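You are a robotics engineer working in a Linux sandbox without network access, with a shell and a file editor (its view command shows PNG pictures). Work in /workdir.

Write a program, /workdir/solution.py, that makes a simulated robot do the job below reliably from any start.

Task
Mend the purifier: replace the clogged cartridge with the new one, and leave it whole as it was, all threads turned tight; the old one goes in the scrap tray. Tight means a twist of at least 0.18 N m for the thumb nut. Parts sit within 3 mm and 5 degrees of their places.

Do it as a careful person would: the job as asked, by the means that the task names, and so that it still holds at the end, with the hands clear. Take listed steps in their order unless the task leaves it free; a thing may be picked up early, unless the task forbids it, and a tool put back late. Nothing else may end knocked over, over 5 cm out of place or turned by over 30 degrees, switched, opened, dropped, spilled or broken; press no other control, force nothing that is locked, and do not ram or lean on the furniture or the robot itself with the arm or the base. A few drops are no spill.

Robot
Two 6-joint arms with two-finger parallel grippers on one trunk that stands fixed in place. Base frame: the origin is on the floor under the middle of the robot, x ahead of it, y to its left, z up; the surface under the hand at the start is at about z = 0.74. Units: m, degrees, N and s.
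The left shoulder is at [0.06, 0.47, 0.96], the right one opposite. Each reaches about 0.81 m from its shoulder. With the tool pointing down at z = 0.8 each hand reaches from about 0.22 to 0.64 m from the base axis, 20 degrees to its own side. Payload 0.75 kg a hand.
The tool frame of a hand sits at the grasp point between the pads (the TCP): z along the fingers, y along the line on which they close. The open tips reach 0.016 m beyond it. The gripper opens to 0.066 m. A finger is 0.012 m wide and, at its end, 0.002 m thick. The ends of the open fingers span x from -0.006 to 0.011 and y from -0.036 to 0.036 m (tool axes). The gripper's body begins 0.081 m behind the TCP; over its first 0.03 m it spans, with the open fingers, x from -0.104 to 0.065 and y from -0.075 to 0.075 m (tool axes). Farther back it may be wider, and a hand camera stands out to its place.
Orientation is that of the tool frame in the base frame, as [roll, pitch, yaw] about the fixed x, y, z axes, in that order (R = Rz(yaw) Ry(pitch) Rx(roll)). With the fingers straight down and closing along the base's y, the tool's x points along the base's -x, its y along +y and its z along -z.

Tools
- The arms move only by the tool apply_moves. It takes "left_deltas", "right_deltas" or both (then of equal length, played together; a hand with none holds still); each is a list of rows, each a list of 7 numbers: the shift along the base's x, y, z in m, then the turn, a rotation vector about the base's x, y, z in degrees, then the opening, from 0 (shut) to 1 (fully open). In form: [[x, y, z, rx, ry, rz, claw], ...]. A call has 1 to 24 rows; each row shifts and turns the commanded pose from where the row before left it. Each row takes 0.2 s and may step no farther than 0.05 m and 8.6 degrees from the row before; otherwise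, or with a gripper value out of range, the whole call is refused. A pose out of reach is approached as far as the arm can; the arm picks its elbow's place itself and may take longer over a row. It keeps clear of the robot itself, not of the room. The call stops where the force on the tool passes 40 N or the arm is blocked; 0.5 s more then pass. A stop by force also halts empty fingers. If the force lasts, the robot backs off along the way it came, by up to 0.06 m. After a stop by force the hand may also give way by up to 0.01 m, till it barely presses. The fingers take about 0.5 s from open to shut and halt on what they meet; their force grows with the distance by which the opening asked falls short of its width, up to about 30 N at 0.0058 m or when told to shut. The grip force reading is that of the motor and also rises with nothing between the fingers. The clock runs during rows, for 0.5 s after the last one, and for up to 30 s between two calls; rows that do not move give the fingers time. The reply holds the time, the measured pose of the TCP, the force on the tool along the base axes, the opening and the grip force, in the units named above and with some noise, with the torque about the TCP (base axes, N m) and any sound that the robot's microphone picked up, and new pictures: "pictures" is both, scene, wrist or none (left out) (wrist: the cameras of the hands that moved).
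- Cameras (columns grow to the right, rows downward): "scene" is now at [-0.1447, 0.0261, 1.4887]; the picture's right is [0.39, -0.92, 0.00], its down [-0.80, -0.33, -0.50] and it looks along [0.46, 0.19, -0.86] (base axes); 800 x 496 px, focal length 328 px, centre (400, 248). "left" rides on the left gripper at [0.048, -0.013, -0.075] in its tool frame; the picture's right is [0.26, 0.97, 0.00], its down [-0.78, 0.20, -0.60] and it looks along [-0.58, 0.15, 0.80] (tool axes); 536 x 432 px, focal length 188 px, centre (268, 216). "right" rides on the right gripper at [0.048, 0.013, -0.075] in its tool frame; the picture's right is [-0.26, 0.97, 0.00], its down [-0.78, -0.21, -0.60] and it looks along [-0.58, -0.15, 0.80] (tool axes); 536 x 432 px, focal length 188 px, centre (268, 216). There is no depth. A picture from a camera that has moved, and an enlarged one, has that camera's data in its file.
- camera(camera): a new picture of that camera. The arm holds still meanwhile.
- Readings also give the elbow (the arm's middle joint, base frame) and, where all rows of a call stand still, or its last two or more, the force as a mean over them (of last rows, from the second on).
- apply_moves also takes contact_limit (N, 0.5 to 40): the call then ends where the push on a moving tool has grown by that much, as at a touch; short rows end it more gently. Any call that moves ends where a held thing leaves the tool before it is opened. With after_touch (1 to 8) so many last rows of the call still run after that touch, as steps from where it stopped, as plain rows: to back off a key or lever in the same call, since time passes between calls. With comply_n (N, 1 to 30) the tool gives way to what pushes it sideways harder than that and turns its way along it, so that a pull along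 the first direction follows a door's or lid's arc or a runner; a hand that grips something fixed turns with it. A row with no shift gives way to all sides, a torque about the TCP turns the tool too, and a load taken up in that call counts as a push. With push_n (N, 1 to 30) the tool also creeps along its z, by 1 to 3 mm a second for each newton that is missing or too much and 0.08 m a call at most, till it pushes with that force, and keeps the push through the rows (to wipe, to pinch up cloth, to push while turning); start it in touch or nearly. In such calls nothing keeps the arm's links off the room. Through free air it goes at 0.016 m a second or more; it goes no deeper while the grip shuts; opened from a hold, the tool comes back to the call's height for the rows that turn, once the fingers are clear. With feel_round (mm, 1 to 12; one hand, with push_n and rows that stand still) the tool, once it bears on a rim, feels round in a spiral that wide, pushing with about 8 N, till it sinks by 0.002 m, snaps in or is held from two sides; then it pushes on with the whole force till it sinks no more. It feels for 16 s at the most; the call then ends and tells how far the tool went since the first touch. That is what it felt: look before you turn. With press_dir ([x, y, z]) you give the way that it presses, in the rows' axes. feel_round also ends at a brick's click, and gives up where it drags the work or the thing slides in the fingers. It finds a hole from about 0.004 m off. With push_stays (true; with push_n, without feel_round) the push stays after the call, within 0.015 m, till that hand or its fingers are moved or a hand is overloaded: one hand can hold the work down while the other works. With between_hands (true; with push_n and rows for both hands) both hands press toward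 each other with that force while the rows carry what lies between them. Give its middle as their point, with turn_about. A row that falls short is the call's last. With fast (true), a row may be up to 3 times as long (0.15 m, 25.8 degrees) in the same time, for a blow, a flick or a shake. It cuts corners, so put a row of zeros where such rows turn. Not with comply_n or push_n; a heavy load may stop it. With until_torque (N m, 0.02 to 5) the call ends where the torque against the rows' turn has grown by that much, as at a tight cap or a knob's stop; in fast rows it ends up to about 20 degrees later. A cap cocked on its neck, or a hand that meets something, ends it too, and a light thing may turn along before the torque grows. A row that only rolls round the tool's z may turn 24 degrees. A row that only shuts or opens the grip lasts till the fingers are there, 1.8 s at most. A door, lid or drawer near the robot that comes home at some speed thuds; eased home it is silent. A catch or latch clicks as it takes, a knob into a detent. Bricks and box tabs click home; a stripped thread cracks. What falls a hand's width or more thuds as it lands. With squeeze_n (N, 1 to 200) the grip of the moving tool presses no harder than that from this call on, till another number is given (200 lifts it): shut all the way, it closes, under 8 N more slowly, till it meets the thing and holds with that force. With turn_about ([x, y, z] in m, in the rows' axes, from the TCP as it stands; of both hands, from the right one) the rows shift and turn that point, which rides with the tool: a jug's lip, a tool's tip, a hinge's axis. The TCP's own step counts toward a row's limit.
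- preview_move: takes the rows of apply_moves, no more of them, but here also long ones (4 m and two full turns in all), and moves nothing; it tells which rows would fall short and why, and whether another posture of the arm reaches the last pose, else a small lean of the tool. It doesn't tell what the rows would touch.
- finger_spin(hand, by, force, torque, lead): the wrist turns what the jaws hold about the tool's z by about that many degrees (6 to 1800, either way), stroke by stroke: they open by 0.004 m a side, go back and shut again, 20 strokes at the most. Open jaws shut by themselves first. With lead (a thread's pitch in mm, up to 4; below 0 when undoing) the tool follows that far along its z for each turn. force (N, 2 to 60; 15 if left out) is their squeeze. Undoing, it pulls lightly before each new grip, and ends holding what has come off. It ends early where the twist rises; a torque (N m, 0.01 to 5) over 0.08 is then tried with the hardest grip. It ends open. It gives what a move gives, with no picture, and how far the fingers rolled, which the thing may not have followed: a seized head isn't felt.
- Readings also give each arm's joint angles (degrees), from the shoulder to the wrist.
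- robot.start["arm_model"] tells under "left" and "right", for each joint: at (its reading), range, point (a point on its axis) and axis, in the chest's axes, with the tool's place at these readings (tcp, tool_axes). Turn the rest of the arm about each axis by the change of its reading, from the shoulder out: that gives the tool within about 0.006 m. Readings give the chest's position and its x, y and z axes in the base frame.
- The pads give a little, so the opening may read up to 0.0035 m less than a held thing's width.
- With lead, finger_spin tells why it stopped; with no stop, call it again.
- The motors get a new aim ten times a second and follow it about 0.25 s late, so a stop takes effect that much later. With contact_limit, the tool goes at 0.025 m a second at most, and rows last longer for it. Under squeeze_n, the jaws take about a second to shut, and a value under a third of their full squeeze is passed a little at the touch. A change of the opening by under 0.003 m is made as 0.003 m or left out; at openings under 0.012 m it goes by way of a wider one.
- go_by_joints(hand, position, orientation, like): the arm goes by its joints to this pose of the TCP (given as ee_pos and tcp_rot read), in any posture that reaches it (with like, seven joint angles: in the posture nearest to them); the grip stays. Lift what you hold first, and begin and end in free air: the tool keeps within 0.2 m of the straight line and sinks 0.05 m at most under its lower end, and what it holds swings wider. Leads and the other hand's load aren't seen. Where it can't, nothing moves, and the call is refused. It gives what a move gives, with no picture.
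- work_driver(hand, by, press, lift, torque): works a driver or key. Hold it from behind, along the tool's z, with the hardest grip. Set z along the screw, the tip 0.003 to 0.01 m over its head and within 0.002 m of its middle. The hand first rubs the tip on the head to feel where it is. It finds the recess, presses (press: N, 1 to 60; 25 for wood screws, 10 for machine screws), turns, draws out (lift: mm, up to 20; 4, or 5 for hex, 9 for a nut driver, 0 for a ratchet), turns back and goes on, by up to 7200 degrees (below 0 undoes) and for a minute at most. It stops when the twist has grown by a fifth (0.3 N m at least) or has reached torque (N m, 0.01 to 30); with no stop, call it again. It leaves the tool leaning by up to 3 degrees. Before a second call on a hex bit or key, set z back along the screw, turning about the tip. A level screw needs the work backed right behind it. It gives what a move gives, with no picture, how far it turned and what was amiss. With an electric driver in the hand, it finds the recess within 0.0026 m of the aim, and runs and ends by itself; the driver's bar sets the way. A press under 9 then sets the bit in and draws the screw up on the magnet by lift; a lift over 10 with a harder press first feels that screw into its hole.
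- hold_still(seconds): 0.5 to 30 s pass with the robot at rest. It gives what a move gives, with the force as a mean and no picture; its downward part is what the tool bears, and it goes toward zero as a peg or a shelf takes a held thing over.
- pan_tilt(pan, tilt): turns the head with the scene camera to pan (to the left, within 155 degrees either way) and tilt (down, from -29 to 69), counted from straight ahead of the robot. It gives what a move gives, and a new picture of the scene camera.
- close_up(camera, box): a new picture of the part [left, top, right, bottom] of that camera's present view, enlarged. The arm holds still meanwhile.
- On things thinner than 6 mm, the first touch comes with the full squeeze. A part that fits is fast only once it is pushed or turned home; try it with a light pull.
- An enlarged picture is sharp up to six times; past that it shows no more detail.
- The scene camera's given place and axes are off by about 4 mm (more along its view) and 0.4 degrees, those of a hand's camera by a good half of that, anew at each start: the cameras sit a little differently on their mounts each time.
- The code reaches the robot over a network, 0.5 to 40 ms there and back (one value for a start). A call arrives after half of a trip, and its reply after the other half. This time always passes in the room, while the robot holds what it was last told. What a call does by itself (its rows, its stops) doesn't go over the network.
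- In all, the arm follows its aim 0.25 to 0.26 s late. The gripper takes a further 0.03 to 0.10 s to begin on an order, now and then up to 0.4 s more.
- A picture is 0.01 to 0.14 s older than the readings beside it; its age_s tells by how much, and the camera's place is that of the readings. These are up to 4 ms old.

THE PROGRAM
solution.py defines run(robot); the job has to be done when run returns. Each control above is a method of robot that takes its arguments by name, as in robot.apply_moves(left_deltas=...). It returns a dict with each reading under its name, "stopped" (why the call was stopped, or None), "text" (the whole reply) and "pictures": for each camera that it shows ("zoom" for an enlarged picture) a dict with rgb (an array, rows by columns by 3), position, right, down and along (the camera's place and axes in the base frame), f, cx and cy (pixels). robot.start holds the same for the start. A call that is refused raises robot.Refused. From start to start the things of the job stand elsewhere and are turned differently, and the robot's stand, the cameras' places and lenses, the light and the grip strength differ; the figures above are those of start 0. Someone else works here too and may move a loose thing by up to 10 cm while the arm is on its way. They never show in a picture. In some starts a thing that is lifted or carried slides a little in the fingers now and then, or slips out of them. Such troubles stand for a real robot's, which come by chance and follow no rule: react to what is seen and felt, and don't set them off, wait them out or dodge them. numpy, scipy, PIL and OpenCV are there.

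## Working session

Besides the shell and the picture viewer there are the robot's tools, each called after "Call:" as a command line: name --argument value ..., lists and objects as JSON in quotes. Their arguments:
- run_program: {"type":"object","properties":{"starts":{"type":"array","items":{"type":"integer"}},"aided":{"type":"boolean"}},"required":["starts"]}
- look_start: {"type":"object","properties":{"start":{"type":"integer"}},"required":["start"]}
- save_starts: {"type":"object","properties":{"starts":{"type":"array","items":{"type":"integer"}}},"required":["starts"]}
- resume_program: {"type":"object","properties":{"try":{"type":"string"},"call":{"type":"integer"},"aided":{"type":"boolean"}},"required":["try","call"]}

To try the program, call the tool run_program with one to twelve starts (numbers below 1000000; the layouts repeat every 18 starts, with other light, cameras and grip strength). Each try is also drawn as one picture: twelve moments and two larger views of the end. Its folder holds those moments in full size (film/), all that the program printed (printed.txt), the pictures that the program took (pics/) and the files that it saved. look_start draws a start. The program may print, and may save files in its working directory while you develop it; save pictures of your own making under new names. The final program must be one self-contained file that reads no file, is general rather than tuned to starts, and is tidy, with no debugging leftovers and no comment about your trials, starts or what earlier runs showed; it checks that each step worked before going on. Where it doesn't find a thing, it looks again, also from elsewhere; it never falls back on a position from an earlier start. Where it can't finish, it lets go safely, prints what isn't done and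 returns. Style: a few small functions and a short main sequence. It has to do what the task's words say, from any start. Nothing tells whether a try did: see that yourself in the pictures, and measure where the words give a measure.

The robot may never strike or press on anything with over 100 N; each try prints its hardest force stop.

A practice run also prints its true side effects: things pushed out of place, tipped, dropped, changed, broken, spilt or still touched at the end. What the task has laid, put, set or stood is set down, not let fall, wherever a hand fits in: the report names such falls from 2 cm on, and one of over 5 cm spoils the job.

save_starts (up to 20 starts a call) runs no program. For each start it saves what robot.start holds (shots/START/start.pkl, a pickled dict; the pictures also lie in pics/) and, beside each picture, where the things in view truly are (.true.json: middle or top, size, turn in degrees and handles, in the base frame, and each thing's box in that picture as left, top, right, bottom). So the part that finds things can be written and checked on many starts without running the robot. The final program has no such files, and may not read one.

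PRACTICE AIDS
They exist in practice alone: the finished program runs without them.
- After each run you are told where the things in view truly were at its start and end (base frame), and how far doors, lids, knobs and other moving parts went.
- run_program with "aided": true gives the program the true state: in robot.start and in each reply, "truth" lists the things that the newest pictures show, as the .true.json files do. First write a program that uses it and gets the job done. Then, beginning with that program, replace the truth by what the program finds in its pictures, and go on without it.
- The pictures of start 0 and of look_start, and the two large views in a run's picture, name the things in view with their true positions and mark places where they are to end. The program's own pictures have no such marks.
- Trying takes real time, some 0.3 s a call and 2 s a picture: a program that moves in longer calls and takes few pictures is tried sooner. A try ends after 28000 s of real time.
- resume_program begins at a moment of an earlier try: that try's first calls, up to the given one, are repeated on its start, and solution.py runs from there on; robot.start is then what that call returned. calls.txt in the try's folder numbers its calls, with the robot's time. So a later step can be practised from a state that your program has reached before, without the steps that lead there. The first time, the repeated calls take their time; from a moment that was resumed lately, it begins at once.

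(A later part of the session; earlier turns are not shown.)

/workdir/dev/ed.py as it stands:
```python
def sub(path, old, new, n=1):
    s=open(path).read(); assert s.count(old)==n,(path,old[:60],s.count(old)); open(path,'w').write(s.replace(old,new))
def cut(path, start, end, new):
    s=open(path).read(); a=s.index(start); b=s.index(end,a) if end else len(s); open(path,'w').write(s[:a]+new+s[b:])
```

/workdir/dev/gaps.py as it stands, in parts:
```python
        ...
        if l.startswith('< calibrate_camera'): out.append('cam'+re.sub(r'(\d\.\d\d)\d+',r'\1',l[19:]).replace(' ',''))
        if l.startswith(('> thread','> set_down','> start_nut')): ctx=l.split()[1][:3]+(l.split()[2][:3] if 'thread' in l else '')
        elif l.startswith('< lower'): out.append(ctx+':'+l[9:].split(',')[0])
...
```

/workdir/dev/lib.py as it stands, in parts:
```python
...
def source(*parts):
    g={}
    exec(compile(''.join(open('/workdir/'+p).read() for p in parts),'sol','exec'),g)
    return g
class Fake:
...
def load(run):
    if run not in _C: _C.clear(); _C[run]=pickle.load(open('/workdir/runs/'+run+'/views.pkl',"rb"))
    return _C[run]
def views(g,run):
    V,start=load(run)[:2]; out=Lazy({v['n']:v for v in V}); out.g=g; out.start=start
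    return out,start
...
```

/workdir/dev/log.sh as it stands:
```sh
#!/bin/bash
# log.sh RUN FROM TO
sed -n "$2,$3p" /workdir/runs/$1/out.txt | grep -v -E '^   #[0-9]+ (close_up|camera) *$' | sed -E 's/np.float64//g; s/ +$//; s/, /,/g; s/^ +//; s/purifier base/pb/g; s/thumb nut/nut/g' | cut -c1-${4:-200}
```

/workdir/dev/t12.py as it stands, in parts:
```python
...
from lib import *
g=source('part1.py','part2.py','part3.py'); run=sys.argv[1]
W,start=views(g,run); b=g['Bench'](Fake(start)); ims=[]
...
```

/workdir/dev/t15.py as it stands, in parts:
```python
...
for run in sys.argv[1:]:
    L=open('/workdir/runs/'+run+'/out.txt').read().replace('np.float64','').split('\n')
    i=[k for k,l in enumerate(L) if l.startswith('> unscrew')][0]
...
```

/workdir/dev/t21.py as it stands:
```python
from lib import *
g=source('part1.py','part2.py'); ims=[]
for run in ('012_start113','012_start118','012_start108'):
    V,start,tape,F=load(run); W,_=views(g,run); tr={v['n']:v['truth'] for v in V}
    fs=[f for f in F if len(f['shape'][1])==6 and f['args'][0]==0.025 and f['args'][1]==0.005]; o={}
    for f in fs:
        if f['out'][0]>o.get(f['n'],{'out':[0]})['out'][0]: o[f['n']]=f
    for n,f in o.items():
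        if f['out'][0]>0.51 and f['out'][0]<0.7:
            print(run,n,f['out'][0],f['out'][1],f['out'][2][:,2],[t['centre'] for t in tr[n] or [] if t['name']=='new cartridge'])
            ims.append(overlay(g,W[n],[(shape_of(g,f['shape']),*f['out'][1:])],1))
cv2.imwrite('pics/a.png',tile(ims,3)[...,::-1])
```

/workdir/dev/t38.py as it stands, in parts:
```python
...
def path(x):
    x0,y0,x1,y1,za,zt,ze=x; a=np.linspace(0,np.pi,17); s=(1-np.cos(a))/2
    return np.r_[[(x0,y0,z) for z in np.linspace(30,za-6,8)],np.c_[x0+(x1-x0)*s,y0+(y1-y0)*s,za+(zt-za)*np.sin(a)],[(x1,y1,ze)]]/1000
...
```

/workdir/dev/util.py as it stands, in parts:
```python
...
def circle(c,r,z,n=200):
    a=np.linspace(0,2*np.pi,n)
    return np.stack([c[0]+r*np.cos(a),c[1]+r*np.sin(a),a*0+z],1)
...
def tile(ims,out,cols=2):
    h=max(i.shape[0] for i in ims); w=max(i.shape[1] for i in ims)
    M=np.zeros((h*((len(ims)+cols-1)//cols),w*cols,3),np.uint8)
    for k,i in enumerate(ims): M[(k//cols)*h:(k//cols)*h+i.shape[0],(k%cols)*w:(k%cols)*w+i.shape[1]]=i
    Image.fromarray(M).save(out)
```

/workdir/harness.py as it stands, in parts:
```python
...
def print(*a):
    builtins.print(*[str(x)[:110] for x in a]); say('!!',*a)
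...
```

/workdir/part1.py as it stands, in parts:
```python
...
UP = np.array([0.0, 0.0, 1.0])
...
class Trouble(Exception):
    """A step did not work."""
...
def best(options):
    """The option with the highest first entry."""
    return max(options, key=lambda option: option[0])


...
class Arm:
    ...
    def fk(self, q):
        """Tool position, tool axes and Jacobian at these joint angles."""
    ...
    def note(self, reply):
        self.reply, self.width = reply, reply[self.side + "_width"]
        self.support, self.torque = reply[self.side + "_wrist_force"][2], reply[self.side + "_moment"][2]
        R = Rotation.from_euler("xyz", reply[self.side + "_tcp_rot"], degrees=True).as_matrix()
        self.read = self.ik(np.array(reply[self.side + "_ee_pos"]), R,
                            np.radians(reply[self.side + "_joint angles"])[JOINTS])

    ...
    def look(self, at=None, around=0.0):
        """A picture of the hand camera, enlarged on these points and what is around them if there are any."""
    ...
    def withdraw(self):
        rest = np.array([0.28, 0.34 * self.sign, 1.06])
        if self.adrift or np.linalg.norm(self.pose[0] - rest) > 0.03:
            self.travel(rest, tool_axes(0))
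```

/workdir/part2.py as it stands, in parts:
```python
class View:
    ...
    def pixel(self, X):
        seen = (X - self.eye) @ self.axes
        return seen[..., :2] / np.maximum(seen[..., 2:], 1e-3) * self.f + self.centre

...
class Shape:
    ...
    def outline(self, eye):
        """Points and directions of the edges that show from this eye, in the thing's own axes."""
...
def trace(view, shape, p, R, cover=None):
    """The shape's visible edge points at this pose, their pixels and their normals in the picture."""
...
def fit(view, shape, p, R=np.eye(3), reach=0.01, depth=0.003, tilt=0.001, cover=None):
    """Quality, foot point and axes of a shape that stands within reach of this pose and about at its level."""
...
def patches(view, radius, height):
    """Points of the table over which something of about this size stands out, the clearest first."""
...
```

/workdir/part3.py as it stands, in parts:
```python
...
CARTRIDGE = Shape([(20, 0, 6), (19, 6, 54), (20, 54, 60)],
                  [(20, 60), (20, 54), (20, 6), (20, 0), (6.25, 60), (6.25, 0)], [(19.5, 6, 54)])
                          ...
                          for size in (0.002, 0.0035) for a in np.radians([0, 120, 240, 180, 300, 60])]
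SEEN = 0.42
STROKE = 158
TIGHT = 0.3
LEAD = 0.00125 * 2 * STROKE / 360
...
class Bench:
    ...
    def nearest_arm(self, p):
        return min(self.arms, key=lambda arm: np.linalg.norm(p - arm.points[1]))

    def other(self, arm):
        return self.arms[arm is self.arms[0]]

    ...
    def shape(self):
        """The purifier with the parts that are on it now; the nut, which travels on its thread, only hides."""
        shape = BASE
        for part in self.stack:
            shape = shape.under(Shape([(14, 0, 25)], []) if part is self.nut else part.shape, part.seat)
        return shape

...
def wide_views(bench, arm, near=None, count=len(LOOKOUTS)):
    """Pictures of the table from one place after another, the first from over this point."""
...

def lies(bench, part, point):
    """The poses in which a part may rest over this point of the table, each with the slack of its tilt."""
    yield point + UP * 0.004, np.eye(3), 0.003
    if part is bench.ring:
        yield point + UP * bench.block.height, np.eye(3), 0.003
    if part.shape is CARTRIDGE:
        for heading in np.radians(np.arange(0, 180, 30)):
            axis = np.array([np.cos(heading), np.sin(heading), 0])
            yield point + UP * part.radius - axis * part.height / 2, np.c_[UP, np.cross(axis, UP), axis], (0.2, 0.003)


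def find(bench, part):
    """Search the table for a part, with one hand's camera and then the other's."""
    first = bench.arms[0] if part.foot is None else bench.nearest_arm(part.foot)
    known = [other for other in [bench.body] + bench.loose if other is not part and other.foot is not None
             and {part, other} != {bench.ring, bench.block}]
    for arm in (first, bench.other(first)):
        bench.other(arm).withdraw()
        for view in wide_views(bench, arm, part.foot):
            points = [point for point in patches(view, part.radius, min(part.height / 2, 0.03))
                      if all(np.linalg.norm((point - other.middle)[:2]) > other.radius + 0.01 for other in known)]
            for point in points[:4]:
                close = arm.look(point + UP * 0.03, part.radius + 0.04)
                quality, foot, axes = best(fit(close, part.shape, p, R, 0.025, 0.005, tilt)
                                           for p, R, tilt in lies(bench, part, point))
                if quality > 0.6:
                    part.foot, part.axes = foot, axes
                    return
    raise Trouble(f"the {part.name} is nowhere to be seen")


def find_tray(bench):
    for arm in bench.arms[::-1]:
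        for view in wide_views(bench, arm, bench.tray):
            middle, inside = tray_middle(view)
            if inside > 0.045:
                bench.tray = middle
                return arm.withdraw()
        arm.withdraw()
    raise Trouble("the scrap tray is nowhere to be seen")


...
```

View /workdir/pics/a.png

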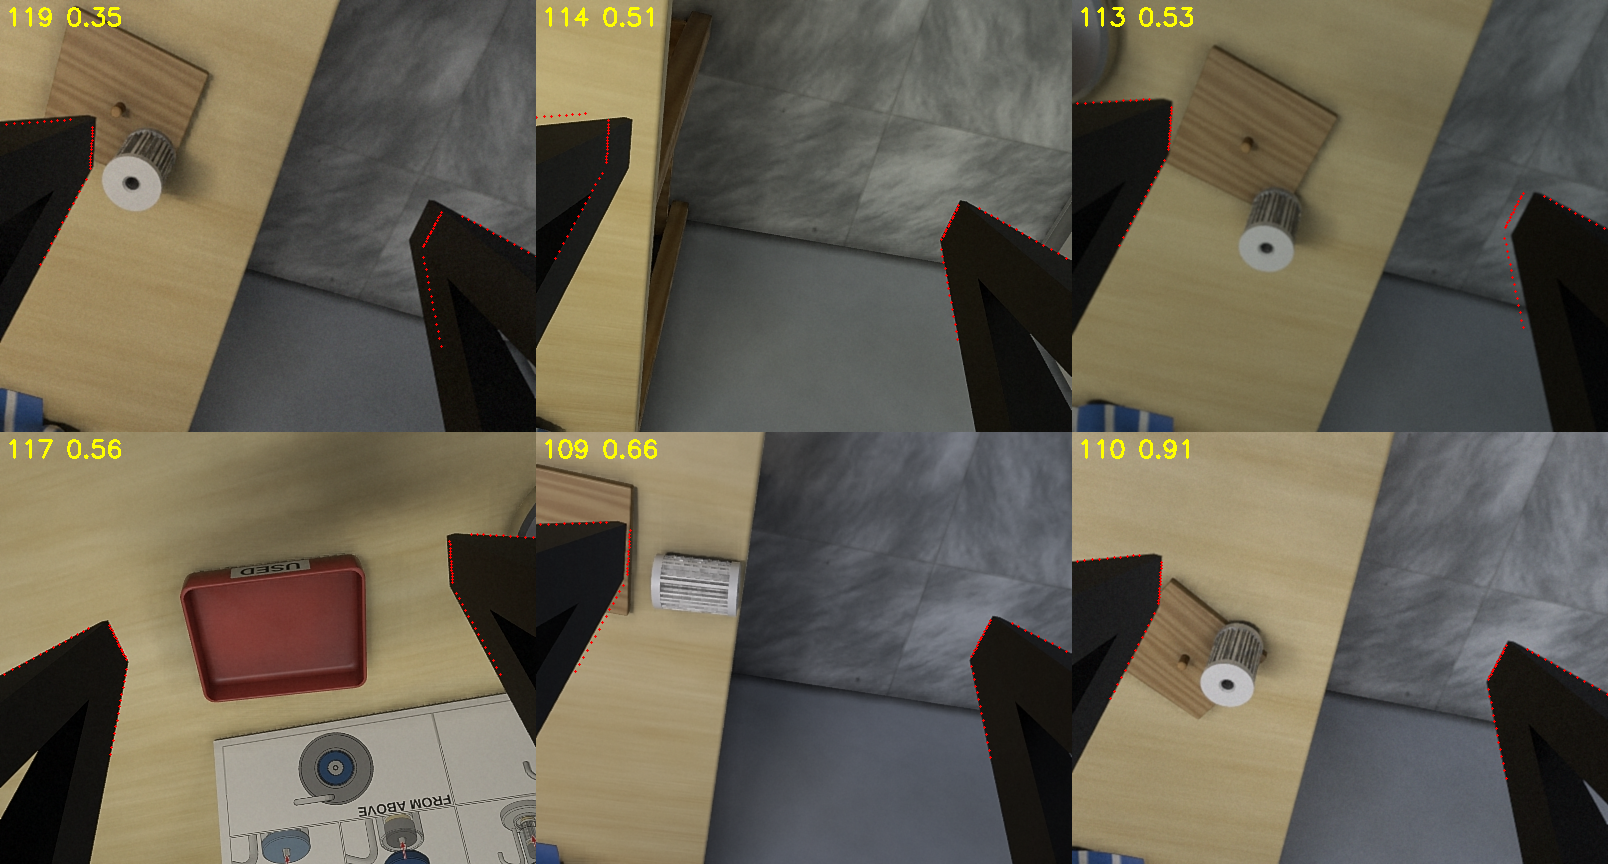

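```bash
cd /workdir && sed -n 1,30p dev/util.py; sed -i "s/^cv2.imwrite.*/tile(ims,'pics\/a.png',3)/" dev/t21.py; python dev/t21.py >/dev/null
```

```text
import json, numpy as np, cv2
from PIL import Image
from scipy.spatial.transform import Rotation as Rot
np.set_printoptions(precision=4,suppress=True,linewidth=170)
def load(path):
    path=path.replace('.png','')
    d=json.load(open(path+'.json'))
    for k in ('position','right','down','along'): d[k]=np.array(d[k])
    d['rgb']=np.array(Image.open(path+'.png').convert('RGB'))
    return d
def axes(p): return np.stack([p['right'],p['down'],p['along']],1)
def proj(p,X):
    c=(np.asarray(X)-p['position'])@axes(p)
    return c[...,:2]/c[...,2:]*p['f']+[p['cx'],p['cy']]
def circle(c,r,z,n=200):
    a=np.linspace(0,2*np.pi,n)
    return np.stack([c[0]+r*np.cos(a),c[1]+r*np.sin(a),a*0+z],1)
def draw(im,uv,col=(255,0,0),s=1,rad=0):
    for u in uv:
        if np.all(np.abs(u)<1e4): cv2.circle(im,(int(u[0]*s),int(u[1]*s)),rad,col,-1)
def tile(ims,out,cols=2):
    h=max(i.shape[0] for i in ims); w=max(i.shape[1] for i in ims)
    M=np.zeros((h*((len(ims)+cols-1)//cols),w*cols,3),np.uint8)
    for k,i in enumerate(ims): M[(k//cols)*h:(k//cols)*h+i.shape[0],(k%cols)*w:(k%cols)*w+i.shape[1]]=i
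    Image.fromarray(M).save(out)
```

View /workdir/pics/a.png

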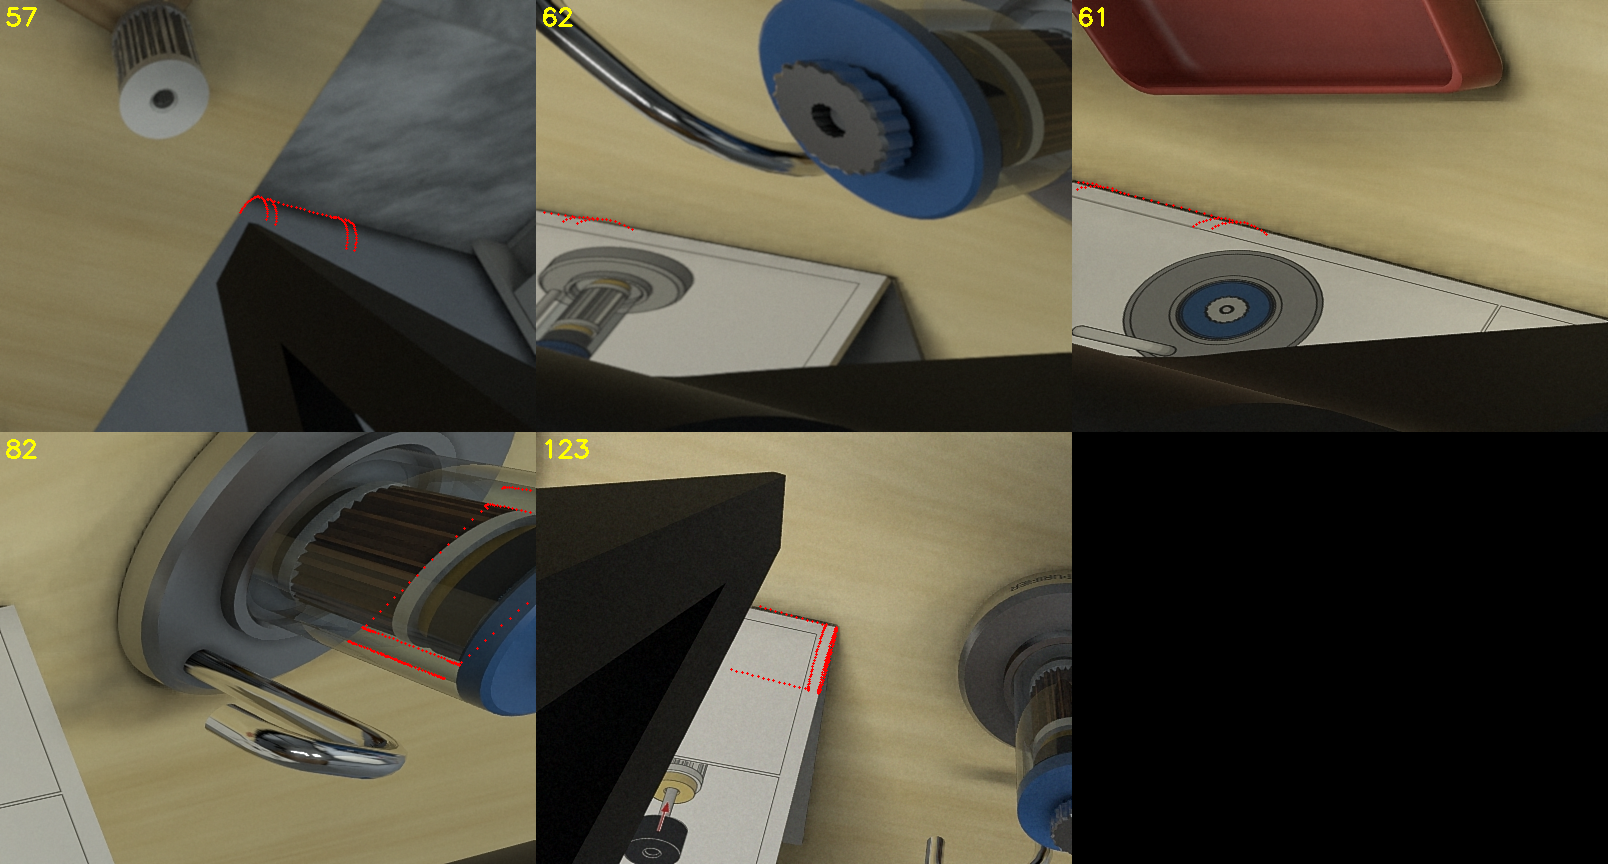

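```bash
cd /workdir && python - <<'E'
import sys; sys.path.insert(0,'dev')
from ed import *
cut('part3.py','def lies(','def find_tray(','''def lies(bench, part, point):
    """The poses in which a part may rest over this point of the table, each with the slack of its level and tilt."""
    yield point + UP * 0.006, np.eye(3), *((0.02, 0.05) if part is bench.body else (0.008, 0.003))
    if part is bench.ring:
        yield point + UP * bench.block.height, np.eye(3), 0.005, 0.003
    if part.shape is CARTRIDGE:
        for heading in np.radians(np.arange(0, 180, 30)):
            axis = np.array([np.cos(heading), np.sin(heading), 0])
            foot = point + UP * part.radius - axis * part.height / 2
            yield foot, np.c_[UP, np.cross(axis, UP), axis], 0.005, (0.2, 0.003)


def examine(bench, view, part, point):
    """Quality, foot and axes of each way that the part may rest there; a fit that is much hidden counts less."""
    cover = None if part is bench.body else (bench.shape(), bench.body.foot, np.eye(3))
    for p, R, depth, tilt in lies(bench, part, point):
        quality, p, R = fit(view, part.shape, p, R, 0.025, depth, tilt, cover)
        shown = len(trace(view, part.shape, p, R, cover)[0]) / len(part.shape.outline((view.eye - p) @ R)[0])
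        yield quality * min(1.0, shown / 0.7), p, R


def find(bench, part):
    """Search the table for a part, with one hand's camera and then the other's."""
    first = bench.arms[0] if part.foot is None else bench.nearest_arm(part.foot)
    known = [other for other in [bench.body] + bench.loose if other is not part and other.foot is not None
             and {part, other} != {bench.ring, bench.block}]
    for arm in (first, bench.other(first)):
        bench.other(arm).withdraw()
        for view in wide_views(bench, arm, part.foot):
            points = [point for point in patches(view, part.radius, min(part.height / 2, 0.03))
                      if all(np.linalg.norm((point - other.middle)[:2]) > other.radius + 0.01 for other in known)]
            for point in points[:4]:
                quality, foot, axes = best(examine(bench, arm.look(point + UP * 0.03, part.radius + 0.04), part, point))
                if quality > FOUND:
                    part.foot, part.axes = foot, axes
                    return
    raise Trouble(f"the {part.name} is nowhere to be seen")


''')
sub('part3.py','SEEN = 0.42\n','SEEN = 0.42\nFOUND = 0.57\n')
E
cat > dev/t22.py <<'E'
from lib import *
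import glob
g=source('part1.py','part2.py','part3.py')
for run in sorted(glob.glob('/workdir/runs/012*')):
    run=run.split('/')[-1]; V,start,tape,F=load(run); W,_=views(g,run); tr={v['n']:v['truth'] for v in V}
    b=g['Bench'](Fake(start)); b.body.foot=np.r_[[t['centre'] for t in start['truth'] if t['name']=='thumb nut'][0][:2],.74]
    o={}
    for f in F:
        if f['args'][0]==0.025 and f['args'][1]==0.005 and f['n'] not in o: o[f['n']]=f
    out=[]
    for n,f in o.items():
        part=b.new if len(f['shape'][1])==6 else b.body if len(f['shape'][1])==2 else None
        if part is None: continue
        q,p,R=g['best'](g['examine'](b,W[n],part,np.r_[f['p'][:2],.74]))
        T=[t['centre'] for t in tr[n] or [] if t['name']==('new cartridge' if part is b.new else 'purifier base')]
        true=bool(T) and np.linalg.norm((p+0.03*R[:,2])[:2]-T[0][:2])<0.045
        if true or q>.4: out.append(part.name[0]+('T' if true else 'f')+'%.2f'%q)
    print(run[-3:],*out)
E
python dev/t22.py
n=$(grep -n '^> thread  centring' runs/012_start110/out.txt | head -1 | cut -d: -f1); bash dev/log.sh 012_start110 $n $((n+60)) 180; python - <<'E'
import pickle
V=pickle.load(open('/workdir/runs/012_start110/views.pkl','rb'))[0]
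for t in V[-30]['truth']: print(t)
E
```

```text
108 pT0.62 pT0.60 pT0.34 pT0.56 pT0.60 pT0.57 pT0.67 nf0.51 nT0.76
109 pT0.76 nT0.73
110 pT0.72 nT0.72
111 pT0.73 pT0.48 pf0.55 pT0.67 pT0.76 nT0.70
112 pT0.63 pT0.59 pT0.55 pT0.58 pT0.36 pf0.41 pT0.54 pf0.47 pf0.45 pT0.62 pT0.58 pf0.41 pT0.54 pT0.59 pT0.26 pT0.54 pf0.44 pf0.41 pf0.46 pT0.62 pT0.59 pT0.53 pT0.59 pT0.34 pf0.40 pT0.53 pf0.47 pf0.41 pf0.44 pT0.63 pT0.59 pT0.55 pT0.59 pT0.24 pT0.54 pf0.49 pf0.41 pT0.63 pT0.58 pf0.40 pT0.55 pT0.58 pT0.28 pT0.53 pf0.45 pf0.45 pf0.41 pf0.45
113 pT0.76 nT0.50 nT0.57 nf0.41 nf0.41 nT0.71
114 pT0.64 pT0.52 pT0.53 pT0.48 pT0.71 nT0.81
115 pT0.70 nT0.63
116 pT0.70 pT0.67 pf0.53 pf0.44 pT0.67 pT0.65 pT0.55 pT0.56 pT0.28 pT0.69 pT0.66 pf0.54 pT0.65 pT0.66 pT0.46 pT0.57 pT0.32 pT0.68 pT0.67 pf0.54 pf0.44 pT0.65 pT0.66 pT0.46 pf0.55 pT0.69 pT0.65 pf0.54 pf0.46 pT0.66 pT0.66 pf0.55 pf0.52 pT0.70 pT0.68 pf0.54 pf0.45 pT0.68 pT0.66 pT0.51 pT0.57
117 pT0.63 pT0.47 pT0.17 pT0.65 pT0.62 nT0.60 nT0.67
118 pT0.59 pT0.59 pT0.47 nf0.49 nT0.31 nf0.45 nT0.77 pT0.70
119 pT0.77 pT0.50 pT0.68 pT0.71 nT0.72 pT0.79 pT0.78 pT0.76 pT0.77
> thread  centring ring
> over_rod
#381 t=484.6 r p=[313.7,-510.0,186.2] F=[0.0,0.2,-3.5] Mz=0.0 j4=135.5 j7=-0.2 w=0.0321
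#382 t=488.5 r p=[390.5,-35.0,180.1] F=[-4.5,-5.6,-1.6] Mz=0.02 j4=58.0 j7=46.1 w=0.0321
> see_held right
fit@383 q=0.79 moved=[-0.2,0.0,-0.9] at=[388.3,-35.5,159.4] axis=[8.4,8.8,999.9]
< see_held ([3.9,-0.2,20.5],[-107.6,-0.0,-994.2])
fit@384 q=0.51 moved=[0.8,0.2,0.1] at=[391.7,-33.6,-0.5] axis=[-4.0,-0.9,1000.0]
#385 t=489.7 r p=[392.6,-33.1,173.5] F=[0.6,0.8,1.9] Mz=0.01 j4=58.3 j7=46.0 w=0.0321
fit@386 q=0.52 moved=[0.1,0.1,-0.2] at=[391.3,-33.6,-0.7] axis=[-3.4,-1.1,1000.0]
#387 t=490.7 r p=[392.7,-34.6,169.6] F=[4.6,8.2,0.0] Mz=-0.01 j4=59.0 j7=45.8 w=0.0321
fit@388 q=0.52 moved=[0.7,0.0,0.1] at=[391.5,-33.7,-0.6] axis=[-3.7,-1.2,1000.0]
#389 t=491.8 r p=[392.8,-33.6,168.6] F=[5.7,7.5,0.3] Mz=-0.01 j4=59.3 j7=45.8 w=0.0321
< over_rod ([0.2,-0.2,148.4],[('pb',[0.386,-0.033,0.811],-55.0,0),('new cartridge',[0.381,-0.026,0.8],17.0,180),('nut',[0.373,-0.463,0.747],131.0,0)])
> lower right
#390 t=492.7 r p=[392.7,-33.4,166.6] F=[4.2,5.6,-0.7] Mz=0.02 j4=59.7 j7=45.8 w=0.0321
#391 t=493.6 r p=[393.1,-32.3,164.5] F=[0.7,0.9,1.2] Mz=0.02 j4=60.2 j7=46.4 w=0.0321
#392 t=494.6 r p=[393.0,-32.1,163.0] F=[-2.7,-3.1,3.4] Mz=0.01 j4=60.2 j7=46.0 w=0.0321
#393 t=495.5 r p=[393.2,-32.2,162.8] F=[-1.6,-2.6,9.2] Mz=-0.02 j4=60.2 j7=46.1 w=0.0321
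< lower (52.6,[391.0,-33.9,89.4],[3.9,-0.2,20.5])
#394 t=496.8 r p=[394.1,-30.9,171.1] F=[-2.6,-3.3,-0.2] Mz=0.03 j4=58.4 j7=46.1 w=0.0321
> see_held right
fit@395 q=0.81 moved=[0.0,-0.3,-0.2] at=[392.6,-31.5,150.2] axis=[-3.6,-7.3,1000.0]
< see_held ([3.9,-0.1,20.4],[-108.2,-1.5,-994.1])
fit@396 q=0.51 moved=[0.6,-0.1,0.2] at=[391.7,-34.0,-0.4] axis=[-3.6,-1.0,1000.0]
#397 t=498.0 r p=[393.3,-32.6,171.5] F=[-4.1,-5.5,-1.1] Mz=-0.01 j4=58.2 j7=46.0 w=0.0321
#398 t=498.9 r p=[394.7,-33.5,171.5] F=[-3.2,-4.9,-0.8] Mz=0.02 j4=58.1 j7=45.8 w=0.0321
> lower right
#399 t=499.8 r p=[396.1,-32.3,170.8] F=[4.2,7.4,-1.2] Mz=0.0 j4=58.3 j7=45.8 w=0.0321
#400 t=500.8 r p=[396.0,-32.5,167.9] F=[5.3,6.7,-0.5] Mz=-0.01 j4=58.9 j7=45.8 w=0.0321
#401 t=501.7 r p=[396.2,-32.3,165.0] F=[0.3,0.7,6.5] Mz=0.04 j4=59.6 j7=45.8 w=0.0321
< lower (54.8,[393.2,-34.1,89.6],[3.9,-0.1,20.4])
#402 t=503.0 r p=[398.0,-29.8,173.2] F=[-1.5,-4.2,0.0] Mz=-0.01 j4=57.1 j7=45.8 w=0.0321
> see_held right
fit@403 q=0.79 moved=[-0.2,-0.3,-0.2] at=[396.3,-30.2,152.3] axis=[-4.9,-11.7,999.9]
< see_held ([3.9,-0.1,20.5],[-108.8,-2.4,-994.1])
fit@404 q=0.52 moved=[0.2,0.5,0.1] at=[391.4,-33.6,-0.3] axis=[-3.8,-1.0,1000.0]
#405 t=504.1 r p=[393.6,-31.2,173.0] F=[-2.0,-2.7,0.0] Mz=0.0 j4=57.1 j7=45.7 w=0.0321
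#406 t=505.1 r p=[393.1,-31.1,172.7] F=[2.8,2.9,1.2] Mz=-0.01 j4=57.2 j7=45.7 w=0.0321
#407 t=506.0 r p=[390.9,-30.2,172.6] F=[-0.2,-0.7,-0.5] Mz=-0.03 j4=57.2 j7=45.7 w=0.0321
> lower right
#408 t=507.3 r p=[391.2,-31.7,170.4] F=[4.7,7.7,0.8] Mz=0.03 j4=58.3 j7=45.8 w=0.0321
#409 t=508.2 r p=[391.1,-31.8,166.9] F=[5.8,7.7,-1.4] Mz=-0.05 j4=59.4 j7=45.8 w=0.0321
#410 t=509.3 r p=[391.7,-32.2,164.1] F=[-1.1,-1.5,0.3] Mz=-0.01 j4=60.0 j7=45.8 w=0.0321
#411 t=510.2 r p=[392.2,-32.1,163.7] F=[0.3,0.2,3.4] Mz=-0.02 j4=60.0 j7=45.8 w=0.0321
#412 t=511.1 r p=[392.7,-32.0,163.1] F=[-1.9,-2.8,6.6] Mz=0.02 j4=60.1 j7=46.0 w=0.0321
< lower (52.7,[389.9,-32.0,89.7],[3.9,-0.1,20.5])
#413 t=512.1 r p=[393.1,-30.8,171.4] F=[-3.8,-5.4,-1.1] Mz=0.02 j4=58.0 j7=45.9 w=0.0321
> see_held right
fit@414 q=0.81 moved=[-0.2,0.0,-0.4] at=[391.2,-31.0,150.2] axis=[6.3,-5.9,1000.0]
< see_held ([3.8,-0.2,20.5],[-109.4,-3.4,-994.0])
{'name': 'purifier base', 'centre': [0.386, -0.033, 0.811], 'size': [0.139, 0.124, 0.142], 'yaw': -55.0, 'tilt': 0, 'foot_top_z': [0.74, 0.882]}
{'name': 'centring ring', 'centre': [0.382, -0.027, 0.766], 'size': [0.034, 0.034, 0.008], 'yaw': -72.0, 'tilt': 0, 'foot_top_z': [0.762, 0.77]}
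{'name': 'centring ring', 'centre': [0.382, -0.027, 0.834], 'size': [0.034, 0.034, 0.008], 'yaw': -64.0, 'tilt': 0, 'foot_top_z': [0.83, 0.838]}
{'name': 'carbon block', 'centre': [0.382, -0.026, 0.849], 'size': [0.04, 0.04, 0.022], 'yaw': -56.0, 'tilt': 0, 'foot_top_z': [0.838, 0.86]}
{'name': 'clear housing', 'centre': [0.385, -0.024, 0.851], 'size': [0.058, 0.058, 0.1], 'yaw': -55.0, 'tilt': 1, 'foot_top_z': [0.801, 0.902]}
{'name': 'housing lid', 'centre': [0.385, -0.024, 0.903], 'size': [0.058, 0.058, 0.016], 'yaw': -55.0, 'tilt': 1, 'foot_top_z': [0.895, 0.912]}
{'name': 'new cartridge', 'centre': [0.381, -0.026, 0.8], 'size': [0.04, 0.04, 0.06], 'yaw': 16.0, 'tilt': 180, 'foot_top_z': [0.77, 0.83]}
{'name': 'thumb nut', 'centre': [0.373, -0.463, 0.747], 'size': [0.028, 0.028, 0.015], 'yaw': 131.0, 'tilt': 0, 'foot_top_z': [0.74, 0.755]}
{'name': 'clogged cartridge', 'centre': [0.413, -0.278, 0.774], 'size': [0.04, 0.04, 0.06], 'yaw': 14.0, 'tilt': 0, 'foot_top_z': [0.744, 0.804]}
{'name': 'filter scrap', 'top': [0.415, -0.267, 0.744], 'size': [0.134, 0.104], 'yaw': -92.0}
{'name': 'scrap tray', 'centre': [0.415, -0.267, 0.755], 'size': [0.14, 0.11, 0.03], 'yaw': -92.0, 'tilt': 0, 'foot_top_z': [0.74, 0.77]}
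{'name': 'leaflet', 'centre': [0.661, -0.204, 0.873], 'size': [0.42, 0.193, 0.265], 'yaw': -83.0, 'tilt': 0, 'foot_top_z': [0.74, 1.005]}
{'name': 'parts board', 'centre': [0.501, 0.253, 0.752], 'size': [0.1, 0.1, 0.024], 'yaw': -122.0, 'tilt': 0, 'foot_top_z': [0.74, 0.764]}
```

```bash
cd /workdir && cat > dev/t23.py <<'E'
from lib import *
g=source('part1.py','part2.py')
names={8:'centring ring',22:'carbon block',60:'new cartridge',110:'clear housing',15:'thumb nut'}
tot={}
for run in sys.argv[1:]:
    V,start,tape,F=load(run); Vn={v['n']:v for v in V}; per={}
    for f in F:
        if not f['cover']: continue
        h=round(f['cover'][0][0][:,2].max()*1000); v=Vn[f['n']]; T=v['truth']
        rod=[t for t in T if t['name']=='centring ring' and t['centre'][2]<.77 and t['centre'][2]>.76]
        pt=[t for t in T if t['name']==names[h] and t['centre'][2]>.8]
        if not rod or not pt: continue
        pt=max(pt,key=lambda t:t['centre'][2]); hh=100 if h==110 else h
        est=f['cover'][1]+f['cover'][2][:,2]*hh/2000-(f['out'][1]+(f['out'][2][:,2]-[0,0,1])*0.13)
        tru=np.subtract(pt['centre'],rod[0]['centre'])
        a=g['Arm'](Fake(start),v['side']); R=a.fk(v['read']+v['offsets'])[1]
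        e=((tru-est)*[1,1,0])@R*1000; ax=(f['out'][2][:,2]*[1,1,0])@R*130
        per.setdefault(h,[]).append(np.r_[e[:2],ax[:2]])
    print(run[-3:],*[f"{names[h].split()[-1][:4]}{np.mean(e,0).round(1).tolist()}".replace(' ','') for h,e in per.items()])
    for h,e in per.items(): tot.setdefault(h,[]).append(np.mean(e,0))
for h,e in tot.items(): print(names[h],np.mean(e,0),np.std(e,0))
E
python dev/t23.py 012_start{108,109,110,111,113,114,115,117,118}
```

```text
108 cart[-1.2,0.1,-0.2,0.0] ring[-1.2,-0.3,-0.3,-0.2] bloc[-1.0,-0.1,-0.2,0.1] hous[-1.0,0.1,-0.1,0.1] nut[1.5,-1.4,0.8,0.6]
109 cart[-1.5,-0.0,-0.1,-0.0] ring[-1.2,0.4,-0.5,0.3] bloc[-0.9,-0.1,0.2,0.1] hous[-0.7,-0.0,-0.2,-0.0] nut[0.3,-0.9,0.3,0.1]
110 cart[0.2,0.9,-0.1,-0.1] ring[0.3,0.7,0.5,-0.1] bloc[0.5,-0.1,0.5,-0.7] hous[-1.8,0.9,-0.0,-0.1] nut[2.5,-0.1,0.6,-0.5]
111 cart[-1.7,0.0,-0.1,0.0] ring[-0.9,-0.3,-0.4,-0.8]
113 cart[-1.3,-0.9,-0.1,-0.0] ring[0.7,-0.9,0.8,-0.4] bloc[0.8,-1.1,0.8,-0.2] hous[-0.2,-0.9,0.1,-0.1] nut[-0.3,0.2,0.8,0.2]
114 cart[-1.6,-0.9,-0.1,-0.0] ring[-0.3,-0.4,-0.1,0.1] bloc[-0.8,-1.2,0.2,-0.4] hous[-1.6,-0.6,-0.1,-0.0] nut[0.7,1.7,0.6,0.1]
115 cart[-0.9,-0.5,-0.1,-0.0] ring[-0.7,0.7,-0.5,0.1] bloc[-0.7,0.8,-0.3,0.1] hous[-0.5,0.7,-0.2,-0.0] nut[-0.7,0.8,0.5,0.3]
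117 cart[-1.1,-0.3,-0.1,-0.1] ring[-0.9,-1.2,-0.0,-0.7] bloc[-0.8,-0.2,-0.1,-0.3] hous[-1.0,-0.3,-0.1,-0.0] nut[0.8,-0.5,0.3,-0.3]
118 cart[-0.3,0.5,-0.1,0.1]
new cartridge [-1.0371 -0.1219 -0.1149 -0.0182] [0.5936 0.5623 0.0291 0.0506]
centring ring [-0.5322 -0.1547 -0.0653 -0.2161] [0.656  0.6679 0.4366 0.3821]
carbon block [-0.4224 -0.2777  0.1359 -0.1999] [0.6762 0.6379 0.3522 0.2879]
clear housing [-0.9736 -0.0095 -0.0923 -0.0167] [0.5045 0.6155 0.0831 0.0449]
thumb nut [ 0.6864 -0.045   0.5605  0.0666] [1.0083 0.9775 0.1808 0.3446]
```

```bash
cd /workdir && cat > dev/t24.py <<'E'
# lateral error of the load's foot (by readings, tool axes) while it is lowered
from lib import *
import re
g=source('part1.py','part2.py')
for run in sys.argv[1:]:
    V,start,tape,F=load(run); L=open('/workdir/runs/'+run+'/out.txt').read().replace('np.float64','').split('\n'); ctx=''; ns=[]; first=False
    off={v['side']:v['offsets'] for v in V}
    for l in L:
        if l.startswith(('> thread','> set_down','> start_nut')): ctx=l.split()[1][:3]+(l.split()[2][:3] if 'thread' in l else ''); first=True
        if l.startswith('> lower'): ns=[]; side=l.split()[2]
        m=re.match(r'   #(\d+)',l)
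        if m: ns.append(int(m[1]))
        if l.startswith('< lower') and ctx.startswith('thr') and first:
            first=False
            gap,foot,inh=eval(l[8:]); a=g['Arm'](Fake(start),side); a.offsets=off[side]; o=[]
            for n in [ns[0]-1]+ns[:6]:
                if side+'_width' not in tape[n][2]: continue
                a.note(tape[n][2]); p,R=a.pose; f=(p+R@np.array(inh)/1000-[0,0,.74])*1000
                e=((f-foot)*[1,1,0])@R; o.append('%.0f:%.1f,%.1f'%(f[2],e[0],e[1]))
            print(run[-3:],ctx,'gap',gap,' '.join(o))
E
python dev/t24.py 012_start{108,109,110,111,113,114,115,117,118} | sort -k2,2 -s
```

```text
108 thrcar gap 44.0 143:-0.2,0.5 142:-1.1,-0.3 142:-1.5,-0.3
109 thrcar gap 1.6 143:0.2,0.6 141:0.9,-0.5 136:0.3,-0.3 134:0.6,-0.2 130:0.3,-0.1 127:0.1,0.7 122:1.0,0.3
110 thrcar gap 2.1 145:-0.8,-1.2 144:-0.9,1.1 141:-0.2,1.7 136:0.2,0.9 136:-0.3,1.2 130:-0.7,1.7 127:-0.2,1.4
113 thrcar gap 1.4 149:0.2,0.4 146:-0.5,-1.0 143:-0.3,-1.0 142:-0.5,0.0 137:-0.1,0.2 133:0.2,0.1 129:-0.3,0.4
114 thrcar gap 2.7 148:-0.5,-0.1 145:0.1,-0.9 142:-0.4,-0.1 140:-0.4,-0.2 137:-0.6,0.1 133:-0.5,0.1 131:-0.6,0.3
115 thrcar gap 1.1 139:0.2,0.9 139:0.3,0.5 137:-0.7,0.5 128:0.8,0.2 126:1.2,0.0 125:0.5,0.2 120:0.9,0.3
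117 thrcar gap 44.6 147:-0.4,0.1 146:-0.0,-0.1 142:-0.2,-0.5 141:-0.2,-0.6 141:-0.1,-0.7
118 thrcar gap 44.6 148:0.4,-0.3 147:-0.0,-0.1 145:-0.4,-0.1 142:-0.7,-0.0 142:-0.9,0.1
108 thrcen gap 1.9 147:0.5,0.5 145:1.4,1.2 141:1.9,0.5 138:2.1,0.3 136:1.2,-0.6 131:1.9,-0.1 129:1.2,-0.0
109 thrcen gap 52.9 144:-1.2,0.2 147:-1.9,0.6 143:-1.4,1.0 142:-1.4,1.0
110 thrcen gap 52.6 148:-0.2,-0.2 146:-0.2,0.1 144:-0.7,1.2 142:-0.6,1.4 142:-0.9,1.3
111 thrcen gap 52.3 144:-0.5,0.8 142:-0.3,-0.9 142:0.1,-1.1 142:-0.0,-1.0
113 thrcen gap 1.9 146:1.6,0.4 142:0.6,0.7 141:-0.6,1.2 136:0.2,0.9 133:-0.3,0.8 129:0.1,1.1 125:-0.5,1.2
114 thrcen gap 53.1 142:0.7,0.0 142:0.2,0.8 142:0.2,0.7
115 thrcen gap 52.8 147:-0.3,-1.1 145:-1.1,-0.6 142:-0.6,-0.2 141:-1.0,-0.4
117 thrcen gap 52.4 151:-1.3,-0.9 147:0.3,0.4 144:0.7,0.1 143:-1.1,0.4 142:-0.8,-0.3
118 thrcen gap 53.9 150:-0.0,0.2 150:-1.1,0.3 144:-0.7,0.1 143:-0.5,0.2 143:-0.6,0.2
108 thrhou gap 2.4 52:-0.2,0.3 50:-0.6,0.4 46:-0.2,0.5 44:-0.3,0.5 39:-0.9,0.6 35:0.3,0.6 32:-1.2,0.4
109 thrhou gap 1.8 54:1.5,-0.3 50:0.7,0.3 48:1.1,-0.4 43:1.1,-1.3 40:0.5,-1.0 35:1.2,-0.6 35:-0.3,-0.1
110 thrhou gap 9.8 49:-0.3,1.8 49:-1.0,2.0 46:-2.3,2.8 44:-2.2,2.8 41:-2.1,2.6 36:-2.4,2.7 33:-2.3,2.6
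113 thrhou gap 1.9 55:-0.3,-0.2 51:0.5,-0.5 50:-1.6,0.2 46:-0.5,-0.1 42:-0.6,0.2 39:-0.7,-0.1 35:-1.0,-0.1
114 thrhou gap 9.8 49:0.5,-0.5 49:0.1,1.0 44:-1.4,0.4 40:-1.5,0.3 38:-1.9,0.8 34:-0.7,1.2 31:-1.0,1.2
115 thrhou gap 2.3 53:0.2,0.7 49:0.2,-0.1 47:-0.8,-0.2 42:0.7,-0.3 40:0.7,1.0 36:0.2,1.1 33:-0.4,1.0
117 thrhou gap 2.6 52:-0.1,-0.5 50:-0.1,-0.8 47:0.1,-0.6 47:-0.7,-1.6 40:-0.5,-0.6 38:-1.2,-1.5 33:-0.8,0.1
117 thrhou gap 2.0 53:0.3,0.1 50:-0.1,-0.7 48:-1.1,-2.7 43:-0.3,-0.2 40:-0.5,-0.3 36:0.6,-1.5 34:0.6,-1.3
118 thrhou gap 12.8 51:-0.0,0.7 50:-1.9,0.6 48:-1.5,-0.8 41:-0.3,-0.7 37:0.3,-1.0 35:-0.6,-1.0 34:-0.6,-0.5
108 thrnew gap 46.4 147:-0.3,-0.1 146:0.4,-0.2 141:1.1,0.1 138:1.3,0.4 137:-0.4,-0.2 130:1.7,0.7 130:-0.2,-0.8
109 thrnew gap 2.1 146:-0.3,-0.4 144:-0.2,0.6 141:-0.9,0.8 139:-0.4,0.9 136:-0.7,1.0 133:-0.7,0.9 130:-0.7,1.0
110 thrnew gap 46.5 147:0.5,-0.3 145:-0.9,-0.1 140:-0.8,-0.4 135:-0.4,0.3 135:0.2,-0.0 130:-0.9,0.1 127:-0.9,-0.4
111 thrnew gap 2.0 145:-0.3,0.1 143:0.8,0.2 141:0.1,-0.7 137:-0.3,-1.7 135:-0.4,-1.5 131:-0.6,-0.9 130:-0.3,-1.5
113 thrnew gap 46.2 147:0.7,0.5 144:-1.2,0.9 143:-1.0,1.1 138:-0.8,0.7 134:-0.8,0.6 132:-1.0,0.8 127:-0.6,0.5
114 thrnew gap 47.4 148:-0.2,-0.2 147:-0.2,0.1 143:0.0,-0.7 138:0.4,-0.5 135:0.5,-0.7 133:0.2,0.2 129:0.2,0.3
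115 thrnew gap 2.2 144:-0.1,-0.4 140:0.6,-0.4 135:1.7,-0.5 135:-0.9,0.2 131:0.5,-0.3 126:1.1,-0.1 124:-0.6,-0.2
117 thrnew gap 2.6 149:0.7,-1.1 149:-0.4,0.2 142:0.4,1.4 141:-0.2,0.1 135:1.0,0.7 132:-0.0,0.1 128:0.2,1.5
118 thrnew gap 3.2 146:0.4,-0.1 144:-0.6,-0.4 139:0.0,-0.3 134:0.6,-0.1 132:-0.3,-0.2 129:0.1,-0.1 129:-0.5,-0.1
```

```bash
cd /workdir && for r in 111 114; do n=$(grep -n '^> thread  centring' runs/012_start$r/out.txt | head -1 | cut -d: -f1); bash dev/log.sh 012_start$r $((n+8)) $((n+ (r==111?32:88) )) 150 | grep -v '^fit\|^> ' | sed 's/ j4=.*w=/ w=/'; echo; done
```

```text
#367 t=448.9 l p=[322.0,19.6,176.8] F=[-2.3,4.4,-0.1] Mz=0.01 w=0.032
#369 t=449.9 l p=[322.5,20.2,177.0] F=[1.0,-1.1,-1.1] Mz=0.0 w=0.032
#371 t=451.2 l p=[323.3,20.9,167.9] F=[0.6,-0.9,1.7] Mz=0.03 w=0.032
< over_rod ([0.6,0.5,146.5],[('pb',[0.334,0.028,0.811],-56.0,0),('new cartridge',[0.33,0.034,0.8],-101.0,0),('nut',[0.439,0.276,0.747],-133.0,0)])
#372 t=452.1 l p=[323.2,20.9,167.6] F=[0.4,-0.7,0.0] Mz=-0.02 w=0.032
#373 t=453.0 l p=[323.2,21.0,167.4] F=[0.5,0.4,1.6] Mz=0.01 w=0.032
#374 t=453.9 l p=[323.2,21.1,166.0] F=[-1.7,3.5,0.1] Mz=0.01 w=0.032
#375 t=454.9 l p=[322.9,19.6,164.1] F=[2.7,-4.4,-0.2] Mz=-0.01 w=0.032
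#376 t=455.8 l p=[322.5,19.4,164.0] F=[-1.7,3.1,5.3] Mz=-0.02 w=0.032
#377 t=456.7 l p=[322.6,19.5,163.7] F=[-1.5,0.9,13.1] Mz=0.04 w=0.032
< lower (52.3,[318.9,20.6,89.6],[3.7,0.1,21.7])
#378 t=457.8 l p=[323.7,19.1,170.9] F=[0.6,-1.3,-2.0] Mz=0.01 w=0.0  stopped in row 2 (left hand): the held thing left the tool; the c
!! Mishap: the centring ring slipped out of the fingers
#379 t=458.7 l p=[323.7,18.9,171.0] F=[1.8,-2.7,1.1] Mz=-0.01 w=0.0498
#380 t=460.9 l p=[323.4,19.7,218.1] F=[1.5,-1.0,-2.6] Mz=-0.03 w=0.0498

#415 t=528.1 r p=[415.8,-44.2,172.8] F=[3.6,4.6,-0.1] Mz=-0.01 w=0.0324
#417 t=529.2 r p=[415.7,-44.2,172.9] F=[1.5,2.6,-0.7] Mz=0.0 w=0.0324
#419 t=530.3 r p=[414.2,-41.5,164.0] F=[-1.4,-1.7,1.0] Mz=0.01 w=0.0324
< over_rod ([-0.9,1.2,144.7],[('pb',[0.413,-0.058,0.811],-92.0,0),('new cartridge',[0.413,-0.05,0.8],66.0,180),('nut',[0.37,-0.555,0.747],46.0,0)])
#420 t=531.2 r p=[414.0,-42.0,163.3] F=[-0.1,0.5,0.4] Mz=0.09 w=0.0324
#421 t=532.2 r p=[414.5,-42.5,162.8] F=[-0.7,-1.8,0.8] Mz=0.02 w=0.0324
#422 t=533.1 r p=[414.4,-42.5,162.6] F=[-1.1,-2.9,0.4] Mz=-0.05 w=0.0324
#423 t=534.0 r p=[415.0,-41.9,162.5] F=[-4.5,-4.0,5.1] Mz=-0.02 w=0.0324
#424 t=535.0 r p=[415.0,-42.0,162.5] F=[-2.4,-2.8,9.1] Mz=-0.04 w=0.0324
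< lower (53.1,[415.5,-42.8,89.0],[3.9,-0.1,20.1])
#425 t=535.9 r p=[415.3,-41.4,168.0] F=[0.2,0.1,-2.9] Mz=0.06 w=0.0324
< see_held ([3.8,-0.1,20.2],[-211.1,2.5,-977.5])
#428 t=537.1 r p=[417.4,-42.5,169.1] F=[0.0,0.4,-2.6] Mz=0.04 w=0.0324
#429 t=538.0 r p=[417.4,-42.5,169.2] F=[2.0,2.9,-0.5] Mz=0.05 w=0.0324
#430 t=539.0 r p=[417.0,-43.3,163.9] F=[-2.4,-3.7,0.8] Mz=0.0 w=0.0324
#431 t=539.9 r p=[416.8,-43.2,163.2] F=[-4.2,-5.0,4.3] Mz=-0.02 w=0.0324
#432 t=540.9 r p=[417.7,-42.9,161.0] F=[1.0,1.9,9.4] Mz=-0.01 w=0.0324
< lower (51.6,[417.7,-42.9,88.8],[3.8,-0.1,20.2])
#433 t=542.2 r p=[419.7,-43.5,167.1] F=[-4.2,-4.2,-0.6] Mz=0.02 w=0.0324
< see_held ([3.8,-0.1,20.2],[-211.1,2.5,-977.5])
#436 t=543.4 r p=[416.6,-43.7,167.7] F=[-4.0,-6.0,-2.0] Mz=0.0 w=0.0324
#437 t=544.3 r p=[415.4,-39.0,168.8] F=[0.9,-0.3,0.7] Mz=0.0 w=0.0324
#438 t=545.3 r p=[415.0,-40.1,168.8] F=[-0.3,0.1,0.2] Mz=0.03 w=0.0324
#439 t=546.2 r p=[412.8,-40.1,166.6] F=[4.4,8.1,-0.8] Mz=-0.05 w=0.0324
#440 t=547.1 r p=[413.1,-40.5,165.2] F=[4.3,5.1,1.0] Mz=-0.02 w=0.0324
#441 t=548.1 r p=[414.7,-40.3,164.5] F=[2.8,3.4,7.9] Mz=-0.01 w=0.0324
< lower (54.6,[414.8,-40.7,89.3],[3.8,-0.1,20.2])
#442 t=549.4 r p=[414.3,-41.1,170.9] F=[-2.9,-3.3,-0.2] Mz=0.01 w=0.0324
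< see_held ([3.8,-0.1,20.2],[-211.1,2.5,-977.5])
#445 t=550.6 r p=[412.9,-42.5,170.8] F=[-1.1,-1.9,0.5] Mz=0.04 w=0.0324
#446 t=551.6 r p=[412.7,-42.8,170.7] F=[-2.7,-5.4,-0.5] Mz=0.02 w=0.0324
#447 t=552.5 r p=[413.7,-43.7,171.3] F=[-3.5,-5.1,-0.7] Mz=0.01 w=0.0324
#448 t=553.9 r p=[413.9,-45.4,165.5] F=[5.4,6.2,-0.6] Mz=-0.04 w=0.0324
#449 t=554.8 r p=[414.0,-45.7,165.1] F=[3.6,5.5,0.9] Mz=-0.03 w=0.0324
#450 t=555.8 r p=[414.9,-44.9,163.8] F=[2.1,1.6,1.9] Mz=-0.03 w=0.0324
#451 t=556.7 r p=[415.4,-44.3,160.8] F=[0.2,0.8,1.6] Mz=-0.02 w=0.0324
#452 t=557.6 r p=[415.2,-44.3,157.7] F=[0.5,1.2,2.4] Mz=-0.04 w=0.0324
#453 t=558.6 r p=[415.1,-43.5,155.4] F=[-0.7,0.5,4.6] Mz=0.0 w=0.0324
#454 t=559.5 r p=[415.1,-43.3,155.0] F=[-1.3,0.2,7.4] Mz=-0.02 w=0.0324
< lower (45.6,[414.9,-44.3,88.8],[3.8,-0.1,20.2])
#455 t=560.5 r p=[415.8,-42.6,159.7] F=[-3.2,-3.6,-2.0] Mz=-0.01 w=0.0324
< see_held ([3.8,-0.1,20.2],[-211.1,2.5,-977.5])
#458 t=561.6 r p=[415.2,-43.8,157.1] F=[3.6,5.9,0.6] Mz=0.0 w=0.0324
#459 t=562.6 r p=[415.4,-43.3,157.0] F=[2.6,4.8,0.1] Mz=-0.04 w=0.0324
#460 t=563.5 r p=[414.8,-43.4,155.0] F=[2.8,4.3,4.1] Mz=0.0 w=0.0324
#461 t=564.5 r p=[414.7,-43.5,151.3] F=[-0.2,0.1,5.4] Mz=-0.07 w=0.0322
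#462 t=565.4 r p=[415.0,-43.1,149.7] F=[-2.0,-1.1,8.2] Mz=-0.04 w=0.0322
< lower (40.4,[413.9,-42.8,88.7],[3.8,-0.1,20.2])
#463 t=566.3 r p=[415.1,-42.7,157.1] F=[-0.9,-1.7,-1.5] Mz=0.02 w=0.0322
```

```bash
cd /workdir && cat > dev/t25.py <<'E'
from lib import *
g=source('part1.py','part2.py'); ims=[]
for run in ('012_start108','012_start110','012_start114','012_start117'):
    V,start,tape,F=load(run); W,_=views(g,run)
    fs=[f for f in F if f['shape'][0][0][0]==0.062 and len(f['shape'][0])in(7,8,9) and not f['cover'] and f['args'][0]==0.025 and f['args'][1]==0.002]
    for f in fs[:3]:
        w=W[f['n']]; tip=f['out'][1]+[0,0,.135]; uv=w.pixel(tip); s=w.f/((tip-w.eye)@w.axes[:,2])*0.022
        M=np.array([[200/s,0,200-200/s*uv[0]],[0,200/s,200-200/s*uv[1]]]); im=cv2.warpAffine(w.rgb,M,(400,400),flags=cv2.INTER_CUBIC)
        a=np.linspace(0,6.283,24)
        for u in w.pixel(f['out'][1]+np.c_[.004*np.cos(a),.004*np.sin(a),0*a+.142]): cv2.circle(im,tuple((M@np.r_[u,1]).astype(int).tolist()),1,(255,0,0),-1)
        cv2.putText(im,f"{run[-3:]} {f['n']} {s/22:.1f}px/mm",(5,25),0,0.7,(255,255,0),2); ims.append(im)
tile(ims,'pics/a.png',4)
E
python dev/t25.py
```

```text
(no output)
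```

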